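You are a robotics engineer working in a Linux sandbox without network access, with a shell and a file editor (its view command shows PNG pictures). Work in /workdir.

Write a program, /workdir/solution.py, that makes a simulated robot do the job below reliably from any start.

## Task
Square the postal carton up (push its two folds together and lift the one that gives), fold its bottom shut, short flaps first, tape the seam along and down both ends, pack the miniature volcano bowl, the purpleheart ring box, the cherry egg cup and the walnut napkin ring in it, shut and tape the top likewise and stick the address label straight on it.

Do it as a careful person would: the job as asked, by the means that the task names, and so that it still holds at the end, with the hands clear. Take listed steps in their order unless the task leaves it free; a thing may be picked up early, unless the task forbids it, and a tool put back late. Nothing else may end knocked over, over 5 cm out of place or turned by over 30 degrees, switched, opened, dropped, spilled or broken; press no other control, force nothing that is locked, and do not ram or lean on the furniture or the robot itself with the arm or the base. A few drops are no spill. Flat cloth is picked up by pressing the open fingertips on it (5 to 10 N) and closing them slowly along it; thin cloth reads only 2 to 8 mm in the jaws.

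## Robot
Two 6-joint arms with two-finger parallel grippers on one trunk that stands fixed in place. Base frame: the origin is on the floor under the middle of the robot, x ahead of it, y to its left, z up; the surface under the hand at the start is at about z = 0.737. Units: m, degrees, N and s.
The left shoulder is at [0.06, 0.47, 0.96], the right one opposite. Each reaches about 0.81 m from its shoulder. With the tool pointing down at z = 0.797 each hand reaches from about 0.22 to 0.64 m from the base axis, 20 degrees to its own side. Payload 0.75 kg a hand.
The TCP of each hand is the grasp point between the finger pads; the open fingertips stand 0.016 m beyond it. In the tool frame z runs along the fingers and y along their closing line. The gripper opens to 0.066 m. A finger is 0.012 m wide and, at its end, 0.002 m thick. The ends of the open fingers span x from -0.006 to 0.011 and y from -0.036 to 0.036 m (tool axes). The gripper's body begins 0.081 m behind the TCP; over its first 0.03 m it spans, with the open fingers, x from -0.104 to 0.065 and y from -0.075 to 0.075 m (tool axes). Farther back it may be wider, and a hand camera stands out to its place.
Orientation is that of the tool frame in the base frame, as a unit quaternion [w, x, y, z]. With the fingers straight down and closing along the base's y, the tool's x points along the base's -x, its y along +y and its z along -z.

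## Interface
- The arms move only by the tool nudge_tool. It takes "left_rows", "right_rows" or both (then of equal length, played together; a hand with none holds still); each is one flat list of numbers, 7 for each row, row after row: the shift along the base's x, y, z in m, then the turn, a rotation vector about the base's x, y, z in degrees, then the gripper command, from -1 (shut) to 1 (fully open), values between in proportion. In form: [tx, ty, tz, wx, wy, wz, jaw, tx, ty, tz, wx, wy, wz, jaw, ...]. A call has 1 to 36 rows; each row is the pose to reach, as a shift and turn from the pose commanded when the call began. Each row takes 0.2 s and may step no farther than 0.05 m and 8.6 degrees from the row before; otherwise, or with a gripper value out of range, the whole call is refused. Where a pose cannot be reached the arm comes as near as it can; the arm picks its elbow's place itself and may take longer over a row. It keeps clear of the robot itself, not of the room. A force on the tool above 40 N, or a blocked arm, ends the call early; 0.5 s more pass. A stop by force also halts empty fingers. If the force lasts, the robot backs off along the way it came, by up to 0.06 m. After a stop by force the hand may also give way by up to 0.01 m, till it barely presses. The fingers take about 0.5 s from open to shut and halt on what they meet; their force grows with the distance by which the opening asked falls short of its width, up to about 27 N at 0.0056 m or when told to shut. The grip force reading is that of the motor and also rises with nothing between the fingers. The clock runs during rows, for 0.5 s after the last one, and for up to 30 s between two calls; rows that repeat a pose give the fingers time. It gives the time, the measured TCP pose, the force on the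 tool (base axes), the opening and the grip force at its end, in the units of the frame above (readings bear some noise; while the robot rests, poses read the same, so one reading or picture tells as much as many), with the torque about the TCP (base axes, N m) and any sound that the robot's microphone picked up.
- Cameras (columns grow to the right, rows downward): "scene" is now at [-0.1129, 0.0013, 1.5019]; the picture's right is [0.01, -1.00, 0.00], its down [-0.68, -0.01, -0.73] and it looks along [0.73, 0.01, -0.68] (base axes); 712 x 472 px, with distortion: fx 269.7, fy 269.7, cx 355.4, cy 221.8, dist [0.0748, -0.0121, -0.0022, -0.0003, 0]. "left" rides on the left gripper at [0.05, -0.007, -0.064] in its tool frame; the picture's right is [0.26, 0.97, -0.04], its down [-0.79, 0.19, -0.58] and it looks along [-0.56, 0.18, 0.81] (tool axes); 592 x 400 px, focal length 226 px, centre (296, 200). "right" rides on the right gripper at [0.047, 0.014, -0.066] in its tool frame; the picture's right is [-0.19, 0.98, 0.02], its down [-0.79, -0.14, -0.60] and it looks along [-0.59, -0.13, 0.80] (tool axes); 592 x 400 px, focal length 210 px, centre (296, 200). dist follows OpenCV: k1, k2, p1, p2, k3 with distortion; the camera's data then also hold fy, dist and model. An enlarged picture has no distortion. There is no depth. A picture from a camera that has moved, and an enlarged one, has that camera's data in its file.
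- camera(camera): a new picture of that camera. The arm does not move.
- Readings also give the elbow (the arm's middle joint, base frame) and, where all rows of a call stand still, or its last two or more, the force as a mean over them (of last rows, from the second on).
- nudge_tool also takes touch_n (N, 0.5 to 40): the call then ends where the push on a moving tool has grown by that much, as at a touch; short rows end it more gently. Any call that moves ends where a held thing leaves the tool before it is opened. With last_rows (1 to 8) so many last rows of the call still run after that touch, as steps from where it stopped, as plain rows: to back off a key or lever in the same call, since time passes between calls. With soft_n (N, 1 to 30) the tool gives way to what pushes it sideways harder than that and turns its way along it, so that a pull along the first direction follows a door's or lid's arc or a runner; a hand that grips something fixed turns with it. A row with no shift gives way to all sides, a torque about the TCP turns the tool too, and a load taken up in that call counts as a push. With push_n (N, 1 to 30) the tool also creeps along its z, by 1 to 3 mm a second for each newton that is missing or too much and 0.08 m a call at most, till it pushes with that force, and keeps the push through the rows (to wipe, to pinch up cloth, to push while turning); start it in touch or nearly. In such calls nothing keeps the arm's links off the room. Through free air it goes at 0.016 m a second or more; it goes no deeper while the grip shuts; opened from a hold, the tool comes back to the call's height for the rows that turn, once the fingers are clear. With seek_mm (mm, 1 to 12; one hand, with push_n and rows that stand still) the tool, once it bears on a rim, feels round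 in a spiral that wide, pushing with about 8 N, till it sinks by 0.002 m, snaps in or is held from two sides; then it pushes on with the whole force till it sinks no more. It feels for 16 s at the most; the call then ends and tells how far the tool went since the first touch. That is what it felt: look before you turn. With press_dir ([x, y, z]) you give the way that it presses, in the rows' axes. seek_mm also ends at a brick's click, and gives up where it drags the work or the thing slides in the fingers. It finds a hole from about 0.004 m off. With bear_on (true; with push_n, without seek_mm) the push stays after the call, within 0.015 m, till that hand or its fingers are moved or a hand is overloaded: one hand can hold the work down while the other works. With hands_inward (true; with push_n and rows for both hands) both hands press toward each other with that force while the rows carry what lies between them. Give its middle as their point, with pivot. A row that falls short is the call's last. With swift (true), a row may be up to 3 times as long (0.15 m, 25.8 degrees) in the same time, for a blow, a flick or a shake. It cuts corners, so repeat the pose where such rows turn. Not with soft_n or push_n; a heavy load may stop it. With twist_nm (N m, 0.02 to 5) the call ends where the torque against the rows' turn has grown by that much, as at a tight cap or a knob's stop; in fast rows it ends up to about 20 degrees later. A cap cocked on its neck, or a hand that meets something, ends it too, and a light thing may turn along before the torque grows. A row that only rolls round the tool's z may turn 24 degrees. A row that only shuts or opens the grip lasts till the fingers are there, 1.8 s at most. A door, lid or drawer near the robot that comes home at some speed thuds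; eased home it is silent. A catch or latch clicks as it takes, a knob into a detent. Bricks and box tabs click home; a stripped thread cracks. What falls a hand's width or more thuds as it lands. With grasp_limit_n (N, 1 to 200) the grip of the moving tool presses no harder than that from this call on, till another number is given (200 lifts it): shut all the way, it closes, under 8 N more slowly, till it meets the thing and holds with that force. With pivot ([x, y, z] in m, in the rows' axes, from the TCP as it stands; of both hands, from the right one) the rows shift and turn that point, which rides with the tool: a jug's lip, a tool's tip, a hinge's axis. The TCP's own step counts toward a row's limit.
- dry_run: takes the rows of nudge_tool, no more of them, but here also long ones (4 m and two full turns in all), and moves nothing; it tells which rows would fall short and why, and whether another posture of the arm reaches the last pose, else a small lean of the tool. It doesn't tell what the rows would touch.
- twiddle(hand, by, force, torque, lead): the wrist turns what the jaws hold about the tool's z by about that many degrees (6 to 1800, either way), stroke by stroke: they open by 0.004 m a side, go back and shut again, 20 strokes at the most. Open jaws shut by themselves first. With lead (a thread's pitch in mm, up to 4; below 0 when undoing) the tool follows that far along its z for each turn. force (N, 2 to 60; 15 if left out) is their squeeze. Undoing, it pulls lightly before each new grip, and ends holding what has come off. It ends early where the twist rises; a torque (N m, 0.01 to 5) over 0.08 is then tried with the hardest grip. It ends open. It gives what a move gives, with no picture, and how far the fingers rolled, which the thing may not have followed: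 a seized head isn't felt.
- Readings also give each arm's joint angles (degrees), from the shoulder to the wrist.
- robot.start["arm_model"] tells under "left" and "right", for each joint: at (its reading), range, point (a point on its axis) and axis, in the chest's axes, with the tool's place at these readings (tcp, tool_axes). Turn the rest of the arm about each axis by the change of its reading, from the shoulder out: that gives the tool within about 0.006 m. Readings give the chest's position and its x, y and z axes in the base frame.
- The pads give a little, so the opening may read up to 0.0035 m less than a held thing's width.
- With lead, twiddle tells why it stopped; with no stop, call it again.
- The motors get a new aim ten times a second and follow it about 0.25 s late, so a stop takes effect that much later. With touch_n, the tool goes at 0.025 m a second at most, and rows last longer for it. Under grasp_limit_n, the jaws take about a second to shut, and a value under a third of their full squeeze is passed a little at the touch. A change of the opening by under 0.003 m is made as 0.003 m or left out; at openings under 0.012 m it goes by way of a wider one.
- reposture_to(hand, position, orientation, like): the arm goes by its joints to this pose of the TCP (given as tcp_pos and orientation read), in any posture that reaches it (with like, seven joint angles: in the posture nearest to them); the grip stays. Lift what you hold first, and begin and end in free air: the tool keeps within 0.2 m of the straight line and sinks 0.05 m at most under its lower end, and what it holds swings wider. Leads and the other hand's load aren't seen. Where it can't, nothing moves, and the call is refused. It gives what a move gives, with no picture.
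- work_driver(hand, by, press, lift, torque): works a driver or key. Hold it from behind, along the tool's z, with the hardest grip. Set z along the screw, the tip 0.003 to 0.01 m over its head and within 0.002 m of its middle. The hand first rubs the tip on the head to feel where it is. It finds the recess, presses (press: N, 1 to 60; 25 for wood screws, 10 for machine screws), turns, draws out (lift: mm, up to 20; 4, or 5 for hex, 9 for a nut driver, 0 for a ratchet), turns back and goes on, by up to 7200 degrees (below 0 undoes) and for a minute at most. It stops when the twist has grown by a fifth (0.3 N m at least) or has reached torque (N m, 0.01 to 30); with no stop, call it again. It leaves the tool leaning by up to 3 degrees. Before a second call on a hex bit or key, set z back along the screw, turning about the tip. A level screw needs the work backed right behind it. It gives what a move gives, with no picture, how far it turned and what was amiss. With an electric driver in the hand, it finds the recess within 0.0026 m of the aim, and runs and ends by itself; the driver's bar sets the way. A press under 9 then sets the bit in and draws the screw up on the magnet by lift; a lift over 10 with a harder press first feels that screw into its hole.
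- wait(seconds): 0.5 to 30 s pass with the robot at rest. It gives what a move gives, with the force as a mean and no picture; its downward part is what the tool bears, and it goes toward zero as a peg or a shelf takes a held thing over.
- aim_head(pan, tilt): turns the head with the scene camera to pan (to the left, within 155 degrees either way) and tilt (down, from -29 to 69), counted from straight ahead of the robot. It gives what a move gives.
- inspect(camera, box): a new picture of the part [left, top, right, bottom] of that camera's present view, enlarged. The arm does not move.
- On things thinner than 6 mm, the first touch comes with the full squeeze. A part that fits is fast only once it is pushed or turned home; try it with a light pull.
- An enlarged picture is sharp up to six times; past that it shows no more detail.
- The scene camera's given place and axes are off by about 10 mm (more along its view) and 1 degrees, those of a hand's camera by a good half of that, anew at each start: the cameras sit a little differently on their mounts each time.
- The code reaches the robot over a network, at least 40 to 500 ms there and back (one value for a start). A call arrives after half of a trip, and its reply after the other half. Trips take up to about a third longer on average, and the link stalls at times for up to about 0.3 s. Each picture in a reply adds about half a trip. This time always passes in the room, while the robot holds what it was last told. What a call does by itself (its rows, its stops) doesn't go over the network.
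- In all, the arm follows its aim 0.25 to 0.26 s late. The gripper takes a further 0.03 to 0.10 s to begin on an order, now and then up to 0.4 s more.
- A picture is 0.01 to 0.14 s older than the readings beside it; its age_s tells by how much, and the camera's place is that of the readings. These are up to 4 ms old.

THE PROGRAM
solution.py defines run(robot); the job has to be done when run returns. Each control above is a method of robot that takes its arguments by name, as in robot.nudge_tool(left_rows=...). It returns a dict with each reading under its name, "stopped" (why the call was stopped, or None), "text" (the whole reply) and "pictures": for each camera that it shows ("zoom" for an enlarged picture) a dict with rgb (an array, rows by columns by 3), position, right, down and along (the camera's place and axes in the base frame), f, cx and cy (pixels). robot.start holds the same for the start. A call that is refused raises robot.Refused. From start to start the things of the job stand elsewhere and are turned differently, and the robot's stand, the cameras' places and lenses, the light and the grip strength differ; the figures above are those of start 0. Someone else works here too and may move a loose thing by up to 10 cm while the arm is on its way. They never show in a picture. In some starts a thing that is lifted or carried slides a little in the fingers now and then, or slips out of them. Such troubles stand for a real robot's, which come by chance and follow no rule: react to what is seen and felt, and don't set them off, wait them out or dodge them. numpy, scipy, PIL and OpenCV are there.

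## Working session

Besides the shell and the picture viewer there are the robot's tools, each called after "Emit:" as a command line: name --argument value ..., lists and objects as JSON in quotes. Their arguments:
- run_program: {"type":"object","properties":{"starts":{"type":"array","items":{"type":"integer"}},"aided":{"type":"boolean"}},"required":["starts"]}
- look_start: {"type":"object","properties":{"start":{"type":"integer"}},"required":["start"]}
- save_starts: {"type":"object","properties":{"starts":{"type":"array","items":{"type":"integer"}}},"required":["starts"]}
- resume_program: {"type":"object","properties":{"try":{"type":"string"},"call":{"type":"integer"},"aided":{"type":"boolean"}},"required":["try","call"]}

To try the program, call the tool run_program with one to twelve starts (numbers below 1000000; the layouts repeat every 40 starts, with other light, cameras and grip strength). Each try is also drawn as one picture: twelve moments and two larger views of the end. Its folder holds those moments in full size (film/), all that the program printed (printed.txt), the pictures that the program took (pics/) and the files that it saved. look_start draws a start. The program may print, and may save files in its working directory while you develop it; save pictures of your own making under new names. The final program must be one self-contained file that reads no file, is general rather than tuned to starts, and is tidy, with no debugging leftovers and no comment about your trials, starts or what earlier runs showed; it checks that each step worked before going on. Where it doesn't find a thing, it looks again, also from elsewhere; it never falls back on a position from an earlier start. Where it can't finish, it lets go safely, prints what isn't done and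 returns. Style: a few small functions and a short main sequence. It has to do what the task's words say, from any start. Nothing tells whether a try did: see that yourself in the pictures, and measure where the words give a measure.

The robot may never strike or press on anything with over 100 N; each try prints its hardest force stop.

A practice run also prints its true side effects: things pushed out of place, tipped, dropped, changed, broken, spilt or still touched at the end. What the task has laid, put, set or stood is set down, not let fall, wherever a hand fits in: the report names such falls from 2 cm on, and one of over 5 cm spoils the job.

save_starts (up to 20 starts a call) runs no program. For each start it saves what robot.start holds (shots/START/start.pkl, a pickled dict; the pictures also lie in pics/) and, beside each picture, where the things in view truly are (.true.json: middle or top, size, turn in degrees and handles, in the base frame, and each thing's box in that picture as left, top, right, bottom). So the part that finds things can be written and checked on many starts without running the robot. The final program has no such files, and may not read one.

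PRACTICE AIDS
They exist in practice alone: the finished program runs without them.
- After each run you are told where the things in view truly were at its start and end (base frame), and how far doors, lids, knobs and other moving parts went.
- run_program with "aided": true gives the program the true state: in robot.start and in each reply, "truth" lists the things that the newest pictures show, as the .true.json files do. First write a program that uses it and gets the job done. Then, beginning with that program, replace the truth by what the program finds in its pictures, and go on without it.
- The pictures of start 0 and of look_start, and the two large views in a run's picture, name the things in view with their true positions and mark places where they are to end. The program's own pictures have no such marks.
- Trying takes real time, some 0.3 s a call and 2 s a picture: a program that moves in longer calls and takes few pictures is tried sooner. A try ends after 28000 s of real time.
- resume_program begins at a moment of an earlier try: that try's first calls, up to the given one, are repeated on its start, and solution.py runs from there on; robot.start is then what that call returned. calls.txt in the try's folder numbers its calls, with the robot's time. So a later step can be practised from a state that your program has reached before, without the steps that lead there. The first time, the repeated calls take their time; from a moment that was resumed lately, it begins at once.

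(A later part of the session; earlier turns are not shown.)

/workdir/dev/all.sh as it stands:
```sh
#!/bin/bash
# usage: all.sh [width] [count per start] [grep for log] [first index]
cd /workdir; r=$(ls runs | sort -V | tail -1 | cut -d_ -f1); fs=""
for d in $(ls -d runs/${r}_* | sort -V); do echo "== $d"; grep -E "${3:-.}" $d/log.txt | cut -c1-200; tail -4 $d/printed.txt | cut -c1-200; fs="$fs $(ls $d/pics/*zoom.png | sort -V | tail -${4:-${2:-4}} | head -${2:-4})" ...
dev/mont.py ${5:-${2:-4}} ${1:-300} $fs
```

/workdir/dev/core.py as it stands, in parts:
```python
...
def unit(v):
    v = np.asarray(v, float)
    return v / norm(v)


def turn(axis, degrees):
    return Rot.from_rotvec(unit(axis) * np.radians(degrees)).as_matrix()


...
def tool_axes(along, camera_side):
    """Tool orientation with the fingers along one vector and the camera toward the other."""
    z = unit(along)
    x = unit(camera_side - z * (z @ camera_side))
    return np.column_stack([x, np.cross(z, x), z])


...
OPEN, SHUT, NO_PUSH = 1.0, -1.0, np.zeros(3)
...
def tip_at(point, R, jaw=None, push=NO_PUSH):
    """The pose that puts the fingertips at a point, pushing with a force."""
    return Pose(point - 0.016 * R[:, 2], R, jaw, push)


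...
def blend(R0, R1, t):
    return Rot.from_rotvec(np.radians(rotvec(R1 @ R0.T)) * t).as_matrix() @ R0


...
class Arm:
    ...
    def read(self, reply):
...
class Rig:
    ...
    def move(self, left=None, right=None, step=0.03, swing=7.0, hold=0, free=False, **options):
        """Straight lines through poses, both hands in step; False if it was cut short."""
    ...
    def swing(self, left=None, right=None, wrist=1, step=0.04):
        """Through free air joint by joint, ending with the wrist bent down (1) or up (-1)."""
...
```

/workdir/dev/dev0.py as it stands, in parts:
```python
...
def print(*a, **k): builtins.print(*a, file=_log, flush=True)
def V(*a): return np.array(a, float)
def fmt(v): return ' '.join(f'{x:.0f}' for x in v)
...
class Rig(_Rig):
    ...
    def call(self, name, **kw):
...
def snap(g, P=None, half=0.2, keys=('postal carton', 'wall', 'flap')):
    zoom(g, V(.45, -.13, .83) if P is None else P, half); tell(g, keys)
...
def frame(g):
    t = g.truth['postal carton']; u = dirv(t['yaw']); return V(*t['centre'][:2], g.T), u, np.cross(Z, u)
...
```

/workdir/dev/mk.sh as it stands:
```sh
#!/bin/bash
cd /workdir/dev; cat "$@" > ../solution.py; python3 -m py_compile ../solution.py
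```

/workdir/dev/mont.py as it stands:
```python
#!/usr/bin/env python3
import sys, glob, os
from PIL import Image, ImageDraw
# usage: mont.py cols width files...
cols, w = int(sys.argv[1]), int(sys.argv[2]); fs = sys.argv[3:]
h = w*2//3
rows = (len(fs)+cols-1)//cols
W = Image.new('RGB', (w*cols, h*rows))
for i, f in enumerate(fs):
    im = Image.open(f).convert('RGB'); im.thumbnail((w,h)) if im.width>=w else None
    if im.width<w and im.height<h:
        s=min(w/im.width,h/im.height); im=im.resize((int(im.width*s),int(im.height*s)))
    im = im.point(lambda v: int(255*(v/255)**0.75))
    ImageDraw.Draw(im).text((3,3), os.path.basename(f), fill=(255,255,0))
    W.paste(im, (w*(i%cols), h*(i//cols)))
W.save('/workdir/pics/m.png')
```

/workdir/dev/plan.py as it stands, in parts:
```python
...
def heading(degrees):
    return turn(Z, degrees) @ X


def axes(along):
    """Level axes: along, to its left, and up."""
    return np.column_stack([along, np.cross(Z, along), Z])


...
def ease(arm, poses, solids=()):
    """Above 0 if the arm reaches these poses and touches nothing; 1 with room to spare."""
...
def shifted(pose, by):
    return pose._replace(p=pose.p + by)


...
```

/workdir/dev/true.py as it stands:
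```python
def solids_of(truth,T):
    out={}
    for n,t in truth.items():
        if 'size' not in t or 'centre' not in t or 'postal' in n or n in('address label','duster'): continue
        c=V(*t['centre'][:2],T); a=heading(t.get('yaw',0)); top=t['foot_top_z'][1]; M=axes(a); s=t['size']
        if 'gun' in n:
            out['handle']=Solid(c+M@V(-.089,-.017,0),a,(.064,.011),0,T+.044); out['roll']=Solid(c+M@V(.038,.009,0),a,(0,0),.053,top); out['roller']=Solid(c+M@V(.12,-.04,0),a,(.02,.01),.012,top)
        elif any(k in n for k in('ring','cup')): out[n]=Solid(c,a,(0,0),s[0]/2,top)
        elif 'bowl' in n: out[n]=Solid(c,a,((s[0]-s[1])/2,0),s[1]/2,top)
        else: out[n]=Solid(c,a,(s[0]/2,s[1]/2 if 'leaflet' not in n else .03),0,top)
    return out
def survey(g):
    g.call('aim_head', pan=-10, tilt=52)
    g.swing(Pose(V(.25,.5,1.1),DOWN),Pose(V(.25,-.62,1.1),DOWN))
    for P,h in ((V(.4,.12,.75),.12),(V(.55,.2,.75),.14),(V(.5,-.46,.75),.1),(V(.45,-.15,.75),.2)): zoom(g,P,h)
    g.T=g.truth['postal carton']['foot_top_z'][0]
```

Emit:
run_program --starts '[1,3,4,8,11,13]' --aided true

```text
start 1: the program ran to its end; ended at 36 s after 24 calls; force stops 0; side effects: none; picture: runs/042_start1/film.png
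truly, at the start (base frame, m): postal carton middle [0.474, -0.067, 0.744], turned -71.0 degrees; miniature volcano bowl middle [0.301, 0.241, 0.752], turned -43.0 degrees; postal carton inside top [0.432, -0.081, 0.821], turned -71.0 degrees; purpleheart ring box middle [0.323, 0.156, 0.764], turned -64.0 degrees; cherry egg cup middle [0.391, 0.23, 0.762], turned -84.0 degrees; walnut napkin ring middle [0.425, 0.111, 0.758], turned -93.0 degrees; address label middle [0.564, 0.174, 0.818], turned -98.0 degrees; postal carton left bottom flap middle [0.384, -0.066, 0.751], turned to 0.0 degrees (shut 90.0, open 0.0); postal carton front bottom flap middle [0.39, -0.096, 0.744], turned to 0.0 degrees (shut 90.0, open 0.0); postal carton left wall middle [0.464, -0.038, 0.751], turned to 2.0 degrees (shut 90.0, open 0.0); postal carton back bottom flap middle [0.44, -0.237, 0.753], turned to 0.0 degrees (shut 90.0, open 0.0); jaw screw middle [0.352, 0.354, 0.776], turned 170.0 degrees; jaw screw middle [0.397, 0.346, 0.776], turned 170.0 degrees; postal carton back wall middle [0.523, -0.208, 0.753], turned to 178.0 degrees (shut 90.0, open 0.0); postal carton left top flap middle [0.544, -0.01, 0.751], turned to 0.0 degrees (shut 90.0, open 0.0); red hex key middle [0.541, 0.32, 0.799], turned -100.0 degrees
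truly, at the end (base frame, m): postal carton middle [0.393, -0.107, 0.744], turned -99.0 degrees; miniature volcano bowl middle [0.301, 0.241, 0.752], turned -43.0 degrees; postal carton inside top [0.349, -0.101, 0.821], turned -99.0 degrees; purpleheart ring box middle [0.323, 0.156, 0.764], turned -64.0 degrees; cherry egg cup middle [0.391, 0.23, 0.762], turned -84.0 degrees; walnut napkin ring middle [0.425, 0.111, 0.758], turned -93.0 degrees; address label middle [0.564, 0.174, 0.818], turned -98.0 degrees; postal carton back wall middle [0.387, -0.146, 0.893], turned to 105.3 degrees (shut 90.0, open 0.0); postal carton back top flap middle [0.475, -0.16, 0.893], turned to 0.1 degrees (shut 90.0, open 0.0); postal carton left wall middle [0.407, -0.022, 0.819], turned to 74.7 degrees (shut 90.0, open 0.0); postal carton right wall middle [0.374, -0.232, 0.818], turned to 74.7 degrees (shut 90.0, open 0.0); postal carton back bottom flap middle [0.3, -0.133, 0.893], turned to 0.1 degrees (shut 90.0, open 0.0); postal carton left top flap middle [0.491, -0.035, 0.819], turned to 0.0 degrees (shut 90.0, open 0.0); postal carton right top flap middle [0.458, -0.246, 0.818], turned to 0.0 degrees (shut 90.0, open 0.0); postal carton right bottom flap middle [0.29, -0.219, 0.818], turned to 0.9 degrees (shut 90.0, open 0.0); postal carton left bottom flap middle [0.323, -0.008, 0.819], turned to 0.0 degrees (shut 90.0, open 0.0)
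truly, parts that move: postal carton left bottom flap turns from 90 (shut) to 0 (open) degrees: 0 at the start, 0 to 0 on the way, 0 at the end; postal carton front bottom flap turns from 90 (shut) to 0 (open) degrees: 0 at the start, 0 to 1.2 on the way, 1.2 at the end; postal carton left wall turns from 90 (shut) to 0 (open) degrees: 2 at the start, 2 to 115.1 on the way, 74.7 at the end; postal carton back bottom flap turns from 90 (shut) to 0 (open) degrees: 0 at the start, 0 to 0.1 on the way, 0.1 at the end; postal carton back wall turns from 90 (shut) to 0 (open) degrees: 178 at the start, 64.9 to 178 on the way, 105.3 at the end; postal carton left top flap turns from 90 (shut) to 0 (open) degrees: 0 at the start, 0 to 0 on the way, 0 at the end; postal carton right bottom flap turns from 90 (shut) to 0 (open) degrees: -0 at the start, -0 to 1 on the way, 0.9 at the end; postal carton back top flap turns from 90 (shut) to 0 (open) degrees: 0 at the start, 0 to 0.1 on the way, 0.1 at the end

start 3: the program ran to its end; ended at 36 s after 24 calls; force stops 0; side effects: none; picture: runs/042_start3/film.png
truly, at the start (base frame, m): postal carton middle [0.425, -0.178, 0.744], turned -74.0 degrees; miniature volcano bowl middle [0.326, 0.137, 0.753], turned 116.0 degrees; postal carton inside top [0.382, -0.191, 0.821], turned -74.0 degrees; purpleheart ring box middle [0.481, 0.022, 0.762], turned -69.0 degrees; cherry egg cup middle [0.405, 0.125, 0.762], turned -72.0 degrees; walnut napkin ring middle [0.384, -0.013, 0.758], turned -74.0 degrees; address label middle [0.57, 0.014, 0.817], turned -90.0 degrees; postal carton back wall middle [0.467, -0.322, 0.753], turned to 178.0 degrees (shut 90.0, open 0.0); postal carton back bottom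 flap middle [0.382, -0.347, 0.753], turned to 0.0 degrees (shut 90.0, open 0.0); postal carton front bottom flap middle [0.339, -0.203, 0.744], turned to 0.0 degrees (shut 90.0, open 0.0); postal carton left wall middle [0.416, -0.149, 0.75], turned to 2.0 degrees (shut 90.0, open 0.0); postal carton left bottom flap middle [0.335, -0.173, 0.75], turned to 0.0 degrees (shut 90.0, open 0.0); jaw screw middle [0.365, 0.219, 0.776], turned 173.0 degrees; postal carton back top flap middle [0.552, -0.297, 0.753], turned to 0.0 degrees (shut 90.0, open 0.0); jaw screw middle [0.41, 0.213, 0.776], turned 173.0 degrees; postal carton front top flap middle [0.51, -0.153, 0.744], turned to 0.0 degrees (shut 90.0, open 0.0)
truly, at the end (base frame, m): postal carton middle [0.418, -0.16, 0.744], turned -73.0 degrees; miniature volcano bowl middle [0.326, 0.137, 0.753], turned 116.0 degrees; postal carton inside top [0.376, -0.173, 0.821], turned -73.0 degrees; purpleheart ring box middle [0.481, 0.022, 0.762], turned -69.0 degrees; cherry egg cup middle [0.405, 0.125, 0.762], turned -72.0 degrees; walnut napkin ring middle [0.384, -0.013, 0.758], turned -74.0 degrees; address label middle [0.57, 0.014, 0.817], turned -90.0 degrees; postal carton left wall middle [0.409, -0.131, 0.75], turned to 2.0 degrees (shut 90.0, open 0.0); postal carton front bottom flap middle [0.333, -0.186, 0.744], turned to 0.0 degrees (shut 90.0, open 0.0); postal carton left bottom flap middle [0.328, -0.156, 0.75], turned to 0.0 degrees (shut 90.0, open 0.0); postal carton left top flap middle [0.491, -0.106, 0.75], turned to 0.0 degrees (shut 90.0, open 0.0); postal carton back wall middle [0.462, -0.303, 0.753], turned to 178.0 degrees (shut 90.0, open 0.0); postal carton back bottom flap middle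 [0.377, -0.329, 0.753], turned to 0.0 degrees (shut 90.0, open 0.0); postal carton front top flap middle [0.503, -0.134, 0.744], turned to 0.0 degrees (shut 90.0, open 0.0); label feeder middle [0.596, 0.014, 0.78], turned -90.0 degrees; postal carton back top flap middle [0.547, -0.277, 0.753], turned to 0.0 degrees (shut 90.0, open 0.0)
truly, parts that move: postal carton back wall turns from 90 (shut) to 0 (open) degrees: 178 at the start, 178 to 178 on the way, 178 at the end; postal carton back bottom flap turns from 90 (shut) to 0 (open) degrees: 0 at the start, 0 to 0 on the way, 0 at the end; postal carton front bottom flap turns from 90 (shut) to 0 (open) degrees: 0 at the start, 0 to 0 on the way, 0 at the end; postal carton left wall turns from 90 (shut) to 0 (open) degrees: 2 at the start, 2 to 2 on the way, 2 at the end; postal carton left bottom flap turns from 90 (shut) to 0 (open) degrees: 0 at the start, 0 to 0 on the way, 0 at the end; postal carton back top flap turns from 90 (shut) to 0 (open) degrees: 0 at the start, 0 to 0 on the way, 0 at the end; postal carton front top flap turns from 90 (shut) to 0 (open) degrees: 0 at the start, 0 to 0 on the way, 0 at the end; postal carton left top flap turns from 90 (shut) to 0 (open) degrees: 0 at the start, 0 to 0 on the way, 0 at the end

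start 4: the program ran to its end; ended at 43 s after 24 calls; force stops 0; side effects: none; picture: runs/042_start4/film.png
truly, at the start (base frame, m): postal carton middle [0.36, -0.157, 0.742], turned -87.0 degrees; miniature volcano bowl middle [0.427, 0.125, 0.752], turned -98.0 degrees; postal carton inside top [0.316, -0.159, 0.819], turned -87.0 degrees; purpleheart ring box middle [0.455, 0.048, 0.762], turned -19.0 degrees; cherry egg cup middle [0.503, 0.149, 0.759], turned 61.0 degrees; walnut napkin ring middle [0.312, -0.008, 0.757], turned 141.0 degrees; address label middle [0.61, 0.07, 0.816], turned -100.0 degrees; jaw screw middle [0.39, 0.246, 0.775], turned -177.0 degrees; jaw screw middle [0.436, 0.248, 0.775], turned -177.0 degrees; jaw screw middle [0.482, 0.251, 0.775], turned -177.0 degrees; screw rack middle [0.482, 0.251, 0.759], turned -87.0 degrees; jaw screw middle [0.528, 0.254, 0.775], turned -177.0 degrees; postal carton left bottom flap middle [0.274, -0.132, 0.749], turned to 0.0 degrees (shut 90.0, open 0.0); red hex key middle [0.581, 0.257, 0.798], turned -87.0 degrees; postal carton left wall middle [0.358, -0.127, 0.749], turned to 2.0 degrees (shut 90.0, open 0.0); postal carton front bottom flap middle [0.271, -0.162, 0.742], turned to 0.0 degrees (shut 90.0, open 0.0)
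truly, at the end (base frame, m): postal carton middle [0.401, -0.146, 0.742], turned -93.0 degrees; miniature volcano bowl middle [0.427, 0.125, 0.752], turned -98.0 degrees; purpleheart ring box middle [0.456, 0.045, 0.762], turned -19.0 degrees; cherry egg cup middle [0.503, 0.149, 0.759], turned 61.0 degrees; walnut napkin ring middle [0.312, -0.008, 0.757], turned 141.0 degrees; address label middle [0.61, 0.07, 0.816], turned -100.0 degrees; postal carton back top flap middle [0.486, -0.213, 0.883], turned to 0.1 degrees (shut 90.0, open 0.0); postal carton back wall middle [0.398, -0.208, 0.883], turned to 114.6 degrees (shut 90.0, open 0.0); postal carton left top flap middle [0.49, -0.075, 0.813], turned to 0.0 degrees (shut 90.0, open 0.0); postal carton left wall middle [0.405, -0.071, 0.813], turned to 65.4 degrees (shut 90.0, open 0.0); postal carton right top flap middle [0.478, -0.288, 0.812], turned to 0.0 degrees (shut 90.0, open 0.0); postal carton back bottom flap middle [0.309, -0.203, 0.883], turned to 0.1 degrees (shut 90.0, open 0.0); postal carton right wall middle [0.394, -0.284, 0.812], turned to 65.4 degrees (shut 90.0, open 0.0); postal carton left bottom flap middle [0.32, -0.066, 0.813], turned to 0.0 degrees (shut 90.0, open 0.0); postal carton right bottom flap middle [0.309, -0.279, 0.812], turned to 0.0 degrees (shut 90.0, open 0.0); postal carton front top flap middle [0.49, -0.151, 0.742], turned to -0.0 degrees (shut 90.0, open 0.0)
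truly, parts that move: postal carton left bottom flap turns from 90 (shut) to 0 (open) degrees: 0 at the start, 0 to 0 on the way, 0 at the end; postal carton left wall turns from 90 (shut) to 0 (open) degrees: 2 at the start, 2 to 120.6 on the way, 65.4 at the end; postal carton front bottom flap turns from 90 (shut) to 0 (open) degrees: 0 at the start, 0 to 0.4 on the way, 0.4 at the end; postal carton left top flap turns from 90 (shut) to 0 (open) degrees: 0 at the start, 0 to 0 on the way, 0 at the end; postal carton back wall turns from 90 (shut) to 0 (open) degrees: 178 at the start, 59.4 to 178 on the way, 114.6 at the end; postal carton back top flap turns from 90 (shut) to 0 (open) degrees: 0 at the start, 0 to 0.1 on the way, 0.1 at the end; postal carton front top flap turns from 90 (shut) to 0 (open) degrees: 0 at the start, 0 to 0 on the way, -0 at the end; postal carton back bottom flap turns from 90 (shut) to 0 (open) degrees: 0 at the start, 0 to 0.1 on the way, 0.1 at the end

start 8: the program ran to its end; ended at 40 s after 24 calls; force stops 0; side effects: none; picture: runs/042_start8/film.png
truly, at the start (base frame, m): postal carton middle [0.426, -0.071, 0.74], turned -60.0 degrees; miniature volcano bowl middle [0.369, 0.163, 0.749], turned -44.0 degrees; postal carton inside top [0.388, -0.093, 0.817], turned -60.0 degrees; purpleheart ring box middle [0.399, 0.245, 0.758], turned -89.0 degrees; cherry egg cup middle [0.306, 0.091, 0.758], turned -13.0 degrees; walnut napkin ring middle [0.281, 0.194, 0.754], turned 80.0 degrees; address label middle [0.526, 0.18, 0.814], turned -66.0 degrees; red hex key middle [0.493, 0.303, 0.796], turned -98.0 degrees; jaw screw middle [0.44, 0.311, 0.773], turned 172.0 degrees; jaw screw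 middle [0.394, 0.318, 0.773], turned 172.0 degrees; jaw screw middle [0.349, 0.325, 0.773], turned 172.0 degrees; label feeder middle [0.55, 0.191, 0.776], turned -66.0 degrees; screw rack middle [0.394, 0.318, 0.757], turned -98.0 degrees; jaw screw middle [0.303, 0.331, 0.773], turned 172.0 degrees; postal carton left bottom flap middle [0.338, -0.088, 0.747], turned to 0.0 degrees (shut 90.0, open 0.0); postal carton front bottom flap middle [0.35, -0.116, 0.74], turned to 0.0 degrees (shut 90.0, open 0.0)
truly, at the end (base frame, m): postal carton middle [0.415, -0.053, 0.74], turned -59.0 degrees; miniature volcano bowl middle [0.369, 0.163, 0.749], turned -44.0 degrees; postal carton inside top [0.377, -0.076, 0.817], turned -59.0 degrees; purpleheart ring box middle [0.399, 0.245, 0.758], turned -89.0 degrees; cherry egg cup middle [0.306, 0.091, 0.758], turned -13.0 degrees; walnut napkin ring middle [0.281, 0.194, 0.754], turned 80.0 degrees; address label middle [0.526, 0.18, 0.814], turned -66.0 degrees; postal carton back bottom flap middle [0.416, -0.227, 0.749], turned to 0.0 degrees (shut 90.0, open 0.0); postal carton back wall middle [0.492, -0.182, 0.749], turned to 178.0 degrees (shut 90.0, open 0.0); postal carton left top flap middle [0.473, 0.017, 0.747], turned to 0.0 degrees (shut 90.0, open 0.0); postal carton front top flap middle [0.492, -0.007, 0.74], turned to 0.0 degrees (shut 90.0, open 0.0); postal carton left wall middle [0.4, -0.027, 0.747], turned to 2.0 degrees (shut 90.0, open 0.0); postal carton front bottom flap middle [0.339, -0.098, 0.74], turned to 0.0 degrees (shut 90.0, open 0.0); postal carton back top flap middle [0.568, -0.136, 0.749], turned to 0.0 degrees (shut 90.0, open 0.0); postal carton left bottom flap middle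 [0.327, -0.07, 0.747], turned to 0.0 degrees (shut 90.0, open 0.0); label feeder middle [0.55, 0.191, 0.776], turned -66.0 degrees
truly, parts that move: postal carton left bottom flap turns from 90 (shut) to 0 (open) degrees: 0 at the start, 0 to 0 on the way, 0 at the end; postal carton front bottom flap turns from 90 (shut) to 0 (open) degrees: 0 at the start, 0 to 0 on the way, 0 at the end; postal carton left wall turns from 90 (shut) to 0 (open) degrees: 2 at the start, 2 to 2 on the way, 2 at the end; postal carton back wall turns from 90 (shut) to 0 (open) degrees: 178 at the start, 178 to 178 on the way, 178 at the end; postal carton left top flap turns from 90 (shut) to 0 (open) degrees: 0 at the start, 0 to 0 on the way, 0 at the end; postal carton back bottom flap turns from 90 (shut) to 0 (open) degrees: 0 at the start, 0 to 0 on the way, 0 at the end; postal carton back top flap turns from 90 (shut) to 0 (open) degrees: 0 at the start, 0 to 0 on the way, 0 at the end; postal carton front top flap turns from 90 (shut) to 0 (open) degrees: 0 at the start, 0 to 0 on the way, 0 at the end

start 11: the program ran to its end; ended at 37 s after 24 calls; force stops 0; side effects: none; picture: runs/042_start11/film.png
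truly, at the start (base frame, m): miniature volcano bowl middle [0.407, 0.194, 0.75], turned -32.0 degrees; postal carton inside top [0.457, -0.085, 0.818], turned -111.0 degrees; purpleheart ring box middle [0.321, -0.002, 0.759], turned 169.0 degrees; cherry egg cup middle [0.407, 0.093, 0.759], turned -57.0 degrees; walnut napkin ring middle [0.47, 0.09, 0.755], turned -8.0 degrees; address label middle [0.586, 0.148, 0.815], turned -89.0 degrees; postal carton back bottom flap middle [0.363, -0.21, 0.751], turned to 0.0 degrees (shut 90.0, open 0.0); postal carton back wall middle [0.446, -0.241, 0.751], turned to 178.0 degrees (shut 90.0, open 0.0); postal carton front bottom flap middle [0.416, -0.07, 0.742], turned to 0.0 degrees (shut 90.0, open 0.0); postal carton left bottom flap middle [0.43, -0.043, 0.748], turned to 0.0 degrees (shut 90.0, open 0.0); jaw screw middle [0.384, 0.27, 0.774], turned -166.0 degrees; postal carton left wall middle [0.509, -0.073, 0.748], turned to 2.0 degrees (shut 90.0, open 0.0); postal carton back top flap middle [0.529, -0.272, 0.751], turned to 0.0 degrees (shut 90.0, open 0.0); postal carton front top flap middle [0.582, -0.132, 0.742], turned to 0.0 degrees (shut 90.0, open 0.0); postal carton left top flap middle [0.589, -0.102, 0.748], turned to 0.0 degrees (shut 90.0, open 0.0); screw rack middle [0.473, 0.292, 0.758], turned -76.0 degrees
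truly, at the end (base frame, m): postal carton middle [0.435, -0.14, 0.742], turned -107.0 degrees; miniature volcano bowl middle [0.407, 0.194, 0.75], turned -32.0 degrees; postal carton inside top [0.392, -0.128, 0.819], turned -107.0 degrees; purpleheart ring box middle [0.321, -0.001, 0.759], turned 169.0 degrees; cherry egg cup middle [0.407, 0.093, 0.759], turned -57.0 degrees; walnut napkin ring middle [0.47, 0.09, 0.755], turned -8.0 degrees; address label middle [0.586, 0.148, 0.815], turned -89.0 degrees; postal carton left wall middle [0.444, -0.111, 0.749], turned to 2.0 degrees (shut 90.0, open 0.0); postal carton left bottom flap middle [0.362, -0.087, 0.749], turned to -0.7 degrees (shut 90.0, open 0.0); postal carton back wall middle [0.392, -0.284, 0.751], turned to 178.0 degrees (shut 90.0, open 0.0); postal carton back bottom flap middle [0.307, -0.259, 0.751], turned to -0.1 degrees (shut 90.0, open 0.0); postal carton front bottom flap middle [0.35, -0.115, 0.743], turned to 0.9 degrees (shut 90.0, open 0.0); postal carton back top flap middle [0.477, -0.309, 0.751], turned to 0.3 degrees (shut 90.0, open 0.0); postal carton left top flap middle [0.525, -0.136, 0.749], turned to -1.1 degrees (shut 90.0, open 0.0); postal carton right bottom flap middle [0.302, -0.288, 0.744], turned to 0.0 degrees (shut 90.0, open 0.0); postal carton front top flap middle [0.52, -0.166, 0.743], turned to 1.2 degrees (shut 90.0, open 0.0)
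truly, parts that move: postal carton back bottom flap turns from 90 (shut) to 0 (open) degrees: 0 at the start, -0.1 to 0.3 on the way, -0.1 at the end; postal carton back wall turns from 90 (shut) to 0 (open) degrees: 178 at the start, 177.8 to 178 on the way, 178 at the end; postal carton front bottom flap turns from 90 (shut) to 0 (open) degrees: 0 at the start, -0.1 to 0.9 on the way, 0.9 at the end; postal carton left bottom flap turns from 90 (shut) to 0 (open) degrees: 0 at the start, -0.7 to 0 on the way, -0.7 at the end; postal carton left wall turns from 90 (shut) to 0 (open) degrees: 2 at the start, 2 to 2.2 on the way, 2 at the end; postal carton back top flap turns from 90 (shut) to 0 (open) degrees: 0 at the start, -0.8 to 0.3 on the way, 0.3 at the end; postal carton front top flap turns from 90 (shut) to 0 (open) degrees: 0 at the start, -0.1 to 1.2 on the way, 1.2 at the end; postal carton left top flap turns from 90 (shut) to 0 (open) degrees: 0 at the start, -1.1 to 0.1 on the way, -1.1 at the end

start 13: the program ran to its end; ended at 43 s after 24 calls; force stops 0; side effects: none; picture: runs/042_start13/film.png
truly, at the start (base frame, m): postal carton middle [0.37, -0.13, 0.74], turned -94.0 degrees; miniature volcano bowl middle [0.264, 0.101, 0.748], turned -169.0 degrees; postal carton inside top [0.325, -0.127, 0.816], turned -94.0 degrees; purpleheart ring box middle [0.643, -0.097, 0.757], turned 65.0 degrees; cherry egg cup middle [0.391, 0.122, 0.759], turned 98.0 degrees; walnut napkin ring middle [0.344, 0.066, 0.754], turned 83.0 degrees; address label middle [0.522, 0.084, 0.813], turned -81.0 degrees; jaw screw middle [0.366, 0.217, 0.772], turned -169.0 degrees; jaw screw middle [0.411, 0.225, 0.772], turned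 -169.0 degrees; postal carton back wall middle [0.36, -0.279, 0.749], turned to 178.0 degrees (shut 90.0, open 0.0); jaw screw middle [0.457, 0.234, 0.772], turned -169.0 degrees; postal carton left wall middle [0.372, -0.099, 0.746], turned to 2.0 degrees (shut 90.0, open 0.0); postal carton back top flap middle [0.449, -0.285, 0.749], turned to 0.0 degrees (shut 90.0, open 0.0); postal carton back bottom flap middle [0.271, -0.273, 0.749], turned to 0.0 degrees (shut 90.0, open 0.0); postal carton front top flap middle [0.458, -0.135, 0.74], turned to 0.0 degrees (shut 90.0, open 0.0); postal carton left top flap middle [0.456, -0.105, 0.746], turned to 0.0 degrees (shut 90.0, open 0.0)
truly, at the end (base frame, m): postal carton middle [0.374, -0.122, 0.74], turned -96.0 degrees; miniature volcano bowl middle [0.264, 0.101, 0.748], turned -169.0 degrees; postal carton inside top [0.329, -0.118, 0.816], turned -96.0 degrees; purpleheart ring box middle [0.643, -0.097, 0.757], turned 65.0 degrees; cherry egg cup middle [0.391, 0.122, 0.759], turned 98.0 degrees; walnut napkin ring middle [0.344, 0.066, 0.754], turned 83.0 degrees; address label middle [0.522, 0.084, 0.813], turned -81.0 degrees; postal carton left wall middle [0.377, -0.092, 0.746], turned to 2.0 degrees (shut 90.0, open 0.0); postal carton left top flap middle [0.461, -0.101, 0.746], turned to 0.0 degrees (shut 90.0, open 0.0); postal carton front top flap middle [0.462, -0.131, 0.74], turned to 0.0 degrees (shut 90.0, open 0.0); postal carton back wall middle [0.359, -0.271, 0.749], turned to 178.0 degrees (shut 90.0, open 0.0); postal carton left bottom flap middle [0.292, -0.084, 0.746], turned to 0.0 degrees (shut 90.0, open 0.0); postal carton back top flap middle [0.447, -0.28, 0.749], turned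 to 0.0 degrees (shut 90.0, open 0.0); postal carton front bottom flap middle [0.285, -0.113, 0.74], turned to 0.0 degrees (shut 90.0, open 0.0); postal carton back bottom flap middle [0.27, -0.262, 0.749], turned to 0.0 degrees (shut 90.0, open 0.0); label feeder middle [0.548, 0.088, 0.775], turned -81.0 degrees
truly, parts that move: postal carton back wall turns from 90 (shut) to 0 (open) degrees: 178 at the start, 178 to 178 on the way, 178 at the end; postal carton left wall turns from 90 (shut) to 0 (open) degrees: 2 at the start, 2 to 2 on the way, 2 at the end; postal carton back top flap turns from 90 (shut) to 0 (open) degrees: 0 at the start, 0 to 0 on the way, 0 at the end; postal carton back bottom flap turns from 90 (shut) to 0 (open) degrees: 0 at the start, 0 to 0 on the way, 0 at the end; postal carton front top flap turns from 90 (shut) to 0 (open) degrees: 0 at the start, 0 to 0 on the way, 0 at the end; postal carton left top flap turns from 90 (shut) to 0 (open) degrees: 0 at the start, 0 to 0 on the way, 0 at the end; postal carton left bottom flap turns from 90 (shut) to 0 (open) degrees: 0 at the start, 0 to 0 on the way, 0 at the end; postal carton front bottom flap turns from 90 (shut) to 0 (open) degrees: 0 at the start, 0 to 0 on the way, 0 at the end
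```

```bash
cd /workdir/dev; ./all.sh 300 4
```

```text
== runs/042_start1
grips 0.8970122313261814 (np.float64(0.0), 18, 0) 0.91 (np.float64(0.0), 18, 0)
-0.004 [('23', '10'), ('35', '11')]
-0.007 [('23', '12'), ('27', '15')]
-0.01 [('21', '18'), ('26', '19')]
78 47
80 60
  T 17 lw:2 postal carton [0.468, -0.068, 0.764] yaw -71.0 tilt 1
      ['-3 -1 -6', '-1 -0 -5']
  T 19 lw:17 postal carton [0.469, -0.066, 0.756] yaw -70.0 tilt 6
      ['-3 1 -8', '0 3 1']
  T 21 lw:115 postal carton [0.425, -0.113, 0.79] yaw -107.0 tilt 26
      ['47 31 11', '12 -7 8']
  T 24 lw:75 postal carton [0.393, -0.107, 0.744] yaw -99.0 tilt 0
      ['-13 -11 -2', '-2 6 0']
== runs/042_start3
grips 0.16005175689461934 (np.float64(0.0), 18, 10) 0.91 (np.float64(0.0), 18, 0)
-0.004 [('8', '9'), ('21', '8')]
-0.007 [('6', '11'), ('21', '15')]
-0.01 [('7', '14'), ('19', '18')]
78 37
44 84
  !! limit 15 left 0 sing 60 61 70 0 28 -7 62 81
  T 17 lw:2 postal carton [0.418, -0.16, 0.744] yaw -73.0 tilt 0
      ['-3 -8 11', '-2 18 3']
  T 19 lw:2 postal carton [0.418, -0.16, 0.744] yaw -73.0 tilt 0
      ['-7 -15 18', '-7 38 3']
  T 21 lw:2 postal carton [0.418, -0.16, 0.744] yaw -73.0 tilt 0
      ['-10 -8 3', '-0 5 4']
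  T 24 lw:2 postal carton [0.418, -0.16, 0.744] yaw -73.0 tilt 0
      ['-10 -8 4', '-2 6 4']
== runs/042_start4
grips 0.766 (np.float64(0.017999999999999995), 18, 0) 0.766 (np.float64(0.017999999999999995), 18, 0)
-0.004 [('-13', '2'), ('-12', '2')]
-0.007 [('-19', '5'), ('-32', '8')]
-0.01 [('-20', '9'), ('-34', '16')]
19 24
55 29
  T 17 lw:2 postal carton [0.361, -0.157, 0.766] yaw -84.0 tilt 5
      ['-5 -2 -8', '3 1 1']
  T 19 lw:15 postal carton [0.362, -0.157, 0.759] yaw -84.0 tilt 6
      ['-4 -1 -9', '4 2 2']
  T 21 lw:120 postal carton [0.402, -0.16, 0.783] yaw -94.0 tilt 23
      ['-7 -4 -1', '-0 3 3']
  T 24 lw:65 postal carton [0.401, -0.146, 0.742] yaw -93.0 tilt 0
      ['-15 -12 -1', '-0 5 3']
== runs/042_start8
grips 0.71 (np.float64(0.0), 18, -20) 0.91 (np.float64(0.0), 18, 0)
-0.004 [('-14', '3'), ('-1', '6')]
-0.007 [('-33', '5'), ('-2', '10')]
-0.01 [('-48', '4'), ('-2', '13')]
-1 57
5 83
  T 17 lw:2 postal carton [0.415, -0.053, 0.74] yaw -59.0 tilt 0
      ['5 -3 8', '-8 19 0']
  T 19 lw:2 postal carton [0.415, -0.053, 0.74] yaw -59.0 tilt 0
      ['8 -6 13', '-23 47 3']
  T 21 lw:2 postal carton [0.415, -0.053, 0.74] yaw -59.0 tilt 0
      ['-10 -4 -5', '-1 2 -1']
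  T 24 lw:2 postal carton [0.415, -0.053, 0.74] yaw -59.0 tilt 0
      ['-12 -8 -4', '-1 4 0']
== runs/042_start11
grips 0.531 (np.float64(-0.018), 25, 20) 0.696 (np.float64(-0.018), 32, 0)
-0.004 [('18', '11'), ('-19', '10')]
-0.007 [('20', '10'), ('-21', '18')]
-0.01 [('18', '14'), ('-24', '29')]
33 25
98 68
  T 17 lw:2 postal carton [0.501, -0.101, 0.769] yaw -112.0 tilt 2
      ['2 3 -3', '-2 -0 -1']
  T 19 lw:2 postal carton [0.501, -0.1, 0.774] yaw -112.0 tilt 2
      ['2 4 -1', '-3 -1 -2']
  T 21 lw:2 postal carton [0.418, -0.125, 0.811] yaw -101.0 tilt 17
      ['-11 -3 -5', '-2 3 1']
  ! 23 ['heard: thud']
  T 24 lw:2 postal carton [0.435, -0.14, 0.742] yaw -107.0 tilt 0
      ['-11 -7 -5', '-3 6 2']
== runs/042_start13
grips 0.766 (np.float64(-0.018), 18, 0) 0.596 (np.float64(-0.018), 32, 10)
-0.004 [('41', '12'), ('-9', '24')]
-0.007 [('39', '11'), ('-11', '35')]
-0.01 [('43', '2'), ('-7', '14')]
204 101
204 109
  T 17 lw:2 postal carton [0.374, -0.122, 0.74] yaw -96.0 tilt 0
      ['-11 -8 3', '-4 8 0']
  T 19 lw:2 postal carton [0.374, -0.122, 0.74] yaw -96.0 tilt 0
      ['-27 -20 8', '-9 21 2']
  T 21 lw:2 postal carton [0.374, -0.122, 0.74] yaw -96.0 tilt 0
      ['-9 -7 4', '-4 7 5']
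  T 24 lw:2 postal carton [0.374, -0.122, 0.74] yaw -96.0 tilt 0
      ['-8 -10 5', '-2 5 4']
```

View /workdir/pics/m.png

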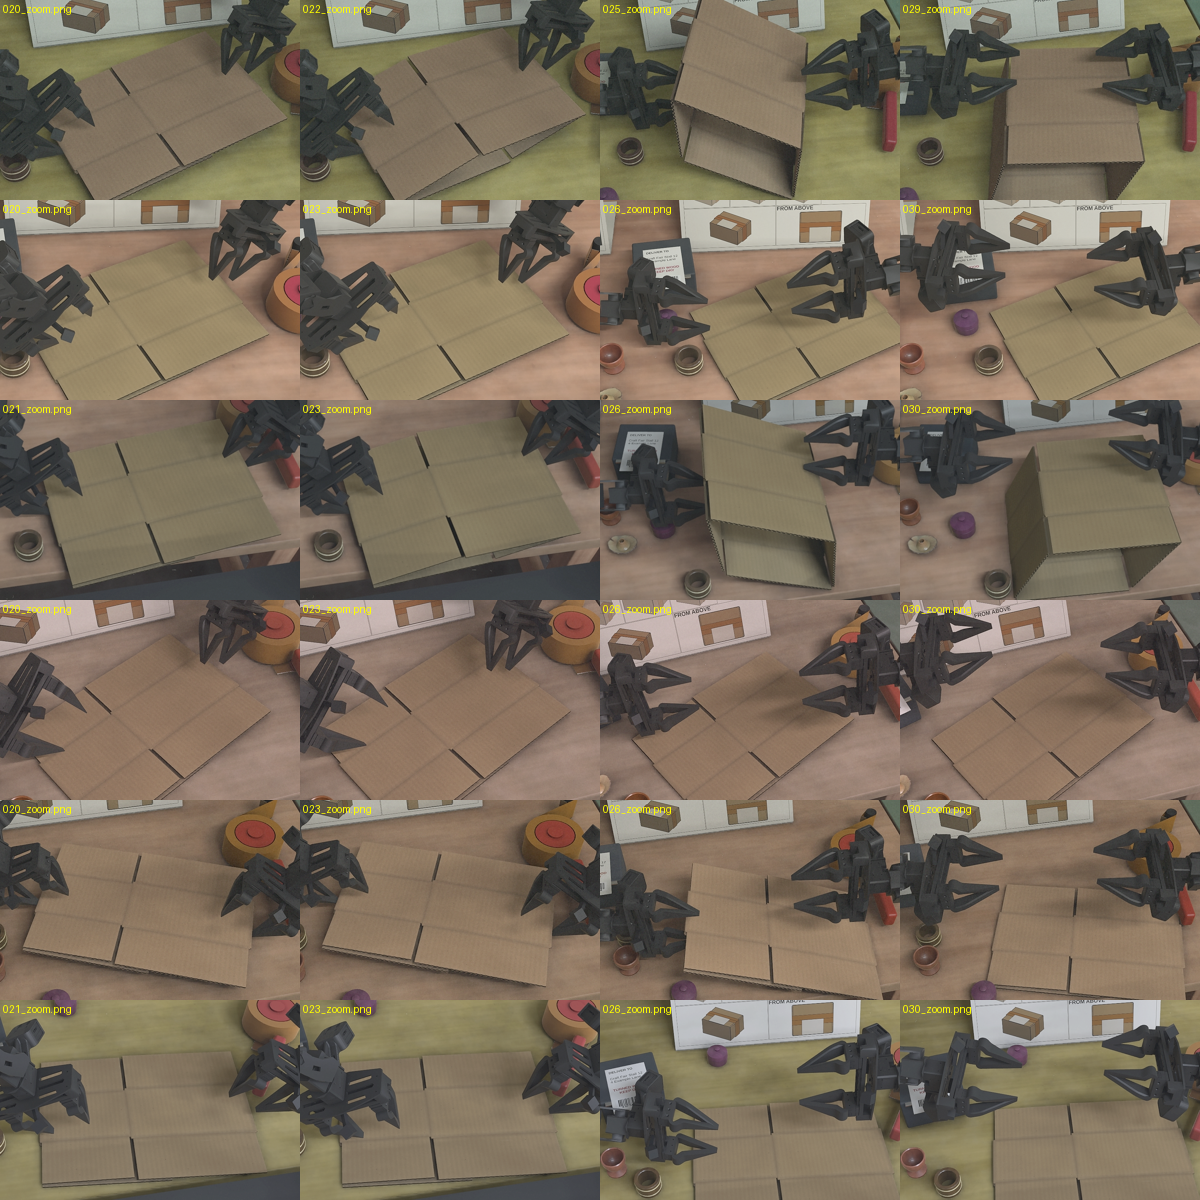

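```bash
cd /workdir/dev
cat > steps.py <<'E'


LONG, SHORT, WALL, FLAP, BOARD = 0.21, 0.15, 0.101, 0.075, 0.004
BENCH, SEAM = np.array([0.40, -0.125, 0]), -20


def both(g, pairs, **options):
    return g.move(*map(list, zip(*pairs)), **options)


def bearing(v):
    return np.degrees(np.arctan2(v[1], v[0]))


def fold_axes(u, lean, side):
    """Fingers closing along u, leaning that way and then aside."""
    v = np.cross(Z, u)
    return turn(v, -lean) @ turn(u, side) @ tool_axes(-Z, -v)


def on_folds(middle, u, sides, angle=2, force=0.0, out=0.0, down=(0, 0)):
    """The left fingertips at the left fold, the backs of the right fingers at the right one."""
    a = np.radians(angle)
    left = middle - LONG / 2 * u
    right = middle + LONG / 2 * u + SHORT * (np.cos(a) * u + np.sin(a) * Z) + BOARD * Z
    way = unit(right - left)
    return (tip_at(left - (0.003 + out) * u + 0.002 * Z, fold_axes(u, 36, sides[0]), SHUT, force * u * (way @ u) - down[0] * Z),
            tip_at(right + (0.005 + out) * u - 0.009 * Z, fold_axes(u, 8, sides[1]), SHUT, -force * way - down[1] * Z))


def fold_grip(g, middle, u, solids):
    """Where along the folds, and with which leans aside, both hands fit in best."""
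    def best(i, arm, at):
        return max((ease(arm, [on_folds(at + z * Z, u, (side, side), out=0.008)[i] for z in (0, 0.08)], solids) - abs(side) / 80, side)
                   for side in range(-20, 31, 10))
    grips = [(shift, [best(i, arm, middle + shift * np.cross(Z, u)) for i, arm in enumerate((g.left, g.right))])
             for shift in np.linspace(-0.03, 0.03, 5)]
    shift, (left, right) = max(grips, key=lambda grip: min(grip[1])[0] - 10 * abs(grip[0]))
    print('grip', shift, left, right)
    return shift, (left[1], right[1])


def on_walls(centre, M, half, leans, force=0.0, out=0.0, cameras=(1, 1)):
    """Open fingers on two opposite walls; M holds the squeeze's way, the fingers' line and what is across both."""
    return [tip_at(centre - s * (half + out) * M[:, 0], turn(M[:, 1], s * lean) @ tool_axes(s * M[:, 0], camera * M[:, 2]), OPEN, s * force * M[:, 0])
            for s, lean, camera in zip((1, -1), leans, cameras)]
E
cat >> true.py <<'E'
def bye(g): g.call('aim_head',pan=150,tilt=-29)
def errs(g): print('     ',[(fmt((a.p-a.goal.p)*1000)) for a in (g.left,g.right)])
E
cat > e4.py <<'E'
def run(robot):
    g=Rig(robot); g.verbose=False; survey(g); T=g.T; S=solids_of(g.truth,T)
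    c,u,v=frame(g); K=('postal','left wall'); A=(g.left,g.right); m=V(.42,-.15,.83)
    shift,sides=fold_grip(g,c,u,S.values())
    def P(*a,t=0,z=0,**k):
        w=heading(bearing(u)+(-90-bearing(u))*t)
        return on_folds(c+(V(.39,-.16,T)-c)*t+shift*np.cross(Z,w)+z*Z,w,V(*sides)*(1-t),*a,**k)
    def look(): snap(g,m,.19,K); errs(g)
    both(g,[P(z=.16,t=.3),P(z=.08,out=.01)],step=.045)
    both(g,[P(z=.03,out=.01)],free=True)
    both(g,[P(out=.01,down=(2,2)),P(down=(2,2)),P(2,5,down=(2,1))],step=.008); print(g.left.gap)
    both(g,[P(14,9,down=(2,0)),P(18,17,down=(2,0))],step=.008,hold=2); look()
    both(g,[P(a,F,down=(2,0)) for a,F in ((26,12),(36,8),(48,6),(60,5),(75,5))],step=.012)
    both(g,[P(85,5,t=t,down=(1,0)) for t in (.5,1)],step=.012); look()
    both(g,[P(95,6,t=1,down=(1,3))],step=.012)
    g.move(shifted(g.left.goal,.1*Z+.07*Y)._replace(push=NO_PUSH)); g.move(shifted(g.left.goal,.05*Z+.07*Y))
    g.move(right=[P(a,6,t=1,down=(0,3))[1] for a in (105,115,125,137)],step=.012); look()
    g.call('wait',seconds=12)
    g.move(right=[P(a,0,t=1)[1] for a in (120,105,90,75)]+[P(70,t=1,z=.05)[1]],step=.015); look()
    c,u,v=frame(g); a=np.radians(g.truth['left wall']['now'] if g.truth['left wall']['n']==g.n else 85); c=c+.079*Z+.075*np.cos(a)*u
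    if g.truth['postal carton']['foot_top_z'][0]>.5 and robot.__class__.__name__=='Mock': c,u,v=V(.39,-.16,T+.079),-Y,X
    M0=axes(u); M1=axes(heading(SEAM))@turn(X,-90); c1=BENCH+(T+.1255)*Z
    def W(t,z=0,*a,**k):
        M=blend(M0,M1,t); return on_walls(c+(c1-c)*t+z*Z-.012*M[:,1],M,.112,(45+12*t,45-95*t),*a,cameras=(1,-1),**k)
    g.swing(*W(0,.07,out=.04)); both(g,[W(0,out=.025)],free=True); both(g,[W(0),W(0,0,3.5)],step=.008)
    both(g,[W(0,.05,3.5)]+[W(t,.085-.046*t,3.5) for t in np.linspace(0,1,7)[1:4]],step=.012,swing=5); look()
    both(g,[W(t,.085-.046*t,3.5) for t in np.linspace(0,1,7)[4:]]+[W(1,-.004,3.5)],step=.012,swing=5); errs(g)
    both(g,[W(1,out=.025)],step=.008); look(); bye(g)
E
./mk.sh core.py plan.py dev0.py true.py steps.py e4.py; for s in 3 8 11; do python3 mock.py $s; grep grip /tmp/log.txt; done
```

```text
  !! limit 14 left 18 sing 9 53 49 0 81 48 29 14
mock done
grip -0.03 (0.625, 30) (np.float64(0.7976925947267319), -10)
mock done
grip 0.0 (np.float64(0.44285988130176357), -20) (1.0, 0)
mock done
grip 0.0 (np.float64(-0.12001936979181643), 30) (1.0, 0)
```

```bash
cd /workdir/dev; python3 - <<'E'
s=open('steps.py').read()
s=s.replace("down=(0, 0)):","down=(0, 0), lean=36):").replace("fold_axes(u, 36, sides[0])","fold_axes(u, lean, sides[0])")
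open('steps.py','w').write(s)
s=open('e4.py').read()
s=s.replace("(60,5),(75,5))],step=.012)","(60,5))]+[P(68,5,down=(2,0),lean=25)],step=.012)").replace("P(85,5,t=t,down=(1,0)) for","P(68,5,t=t,down=(1,0),lean=25) for").replace("[P(95,6,t=1,down=(1,3))]","[P(85,6,t=1,down=(1,3))]").replace("(105,115,125,137)","(95,105,115,125,137)")
s=s.replace("    if g.truth['postal carton']['foot_top_z'][0]>.5 and robot.__class__.__name__=='Mock'","    if type(robot).__name__=='Mock'")
open('e4.py','w').write(s)
E
./mk.sh core.py plan.py dev0.py true.py steps.py e4.py; for s in 3 8 11; do python3 mock.py $s; done
```

```text
mock done
mock done
mock done
```

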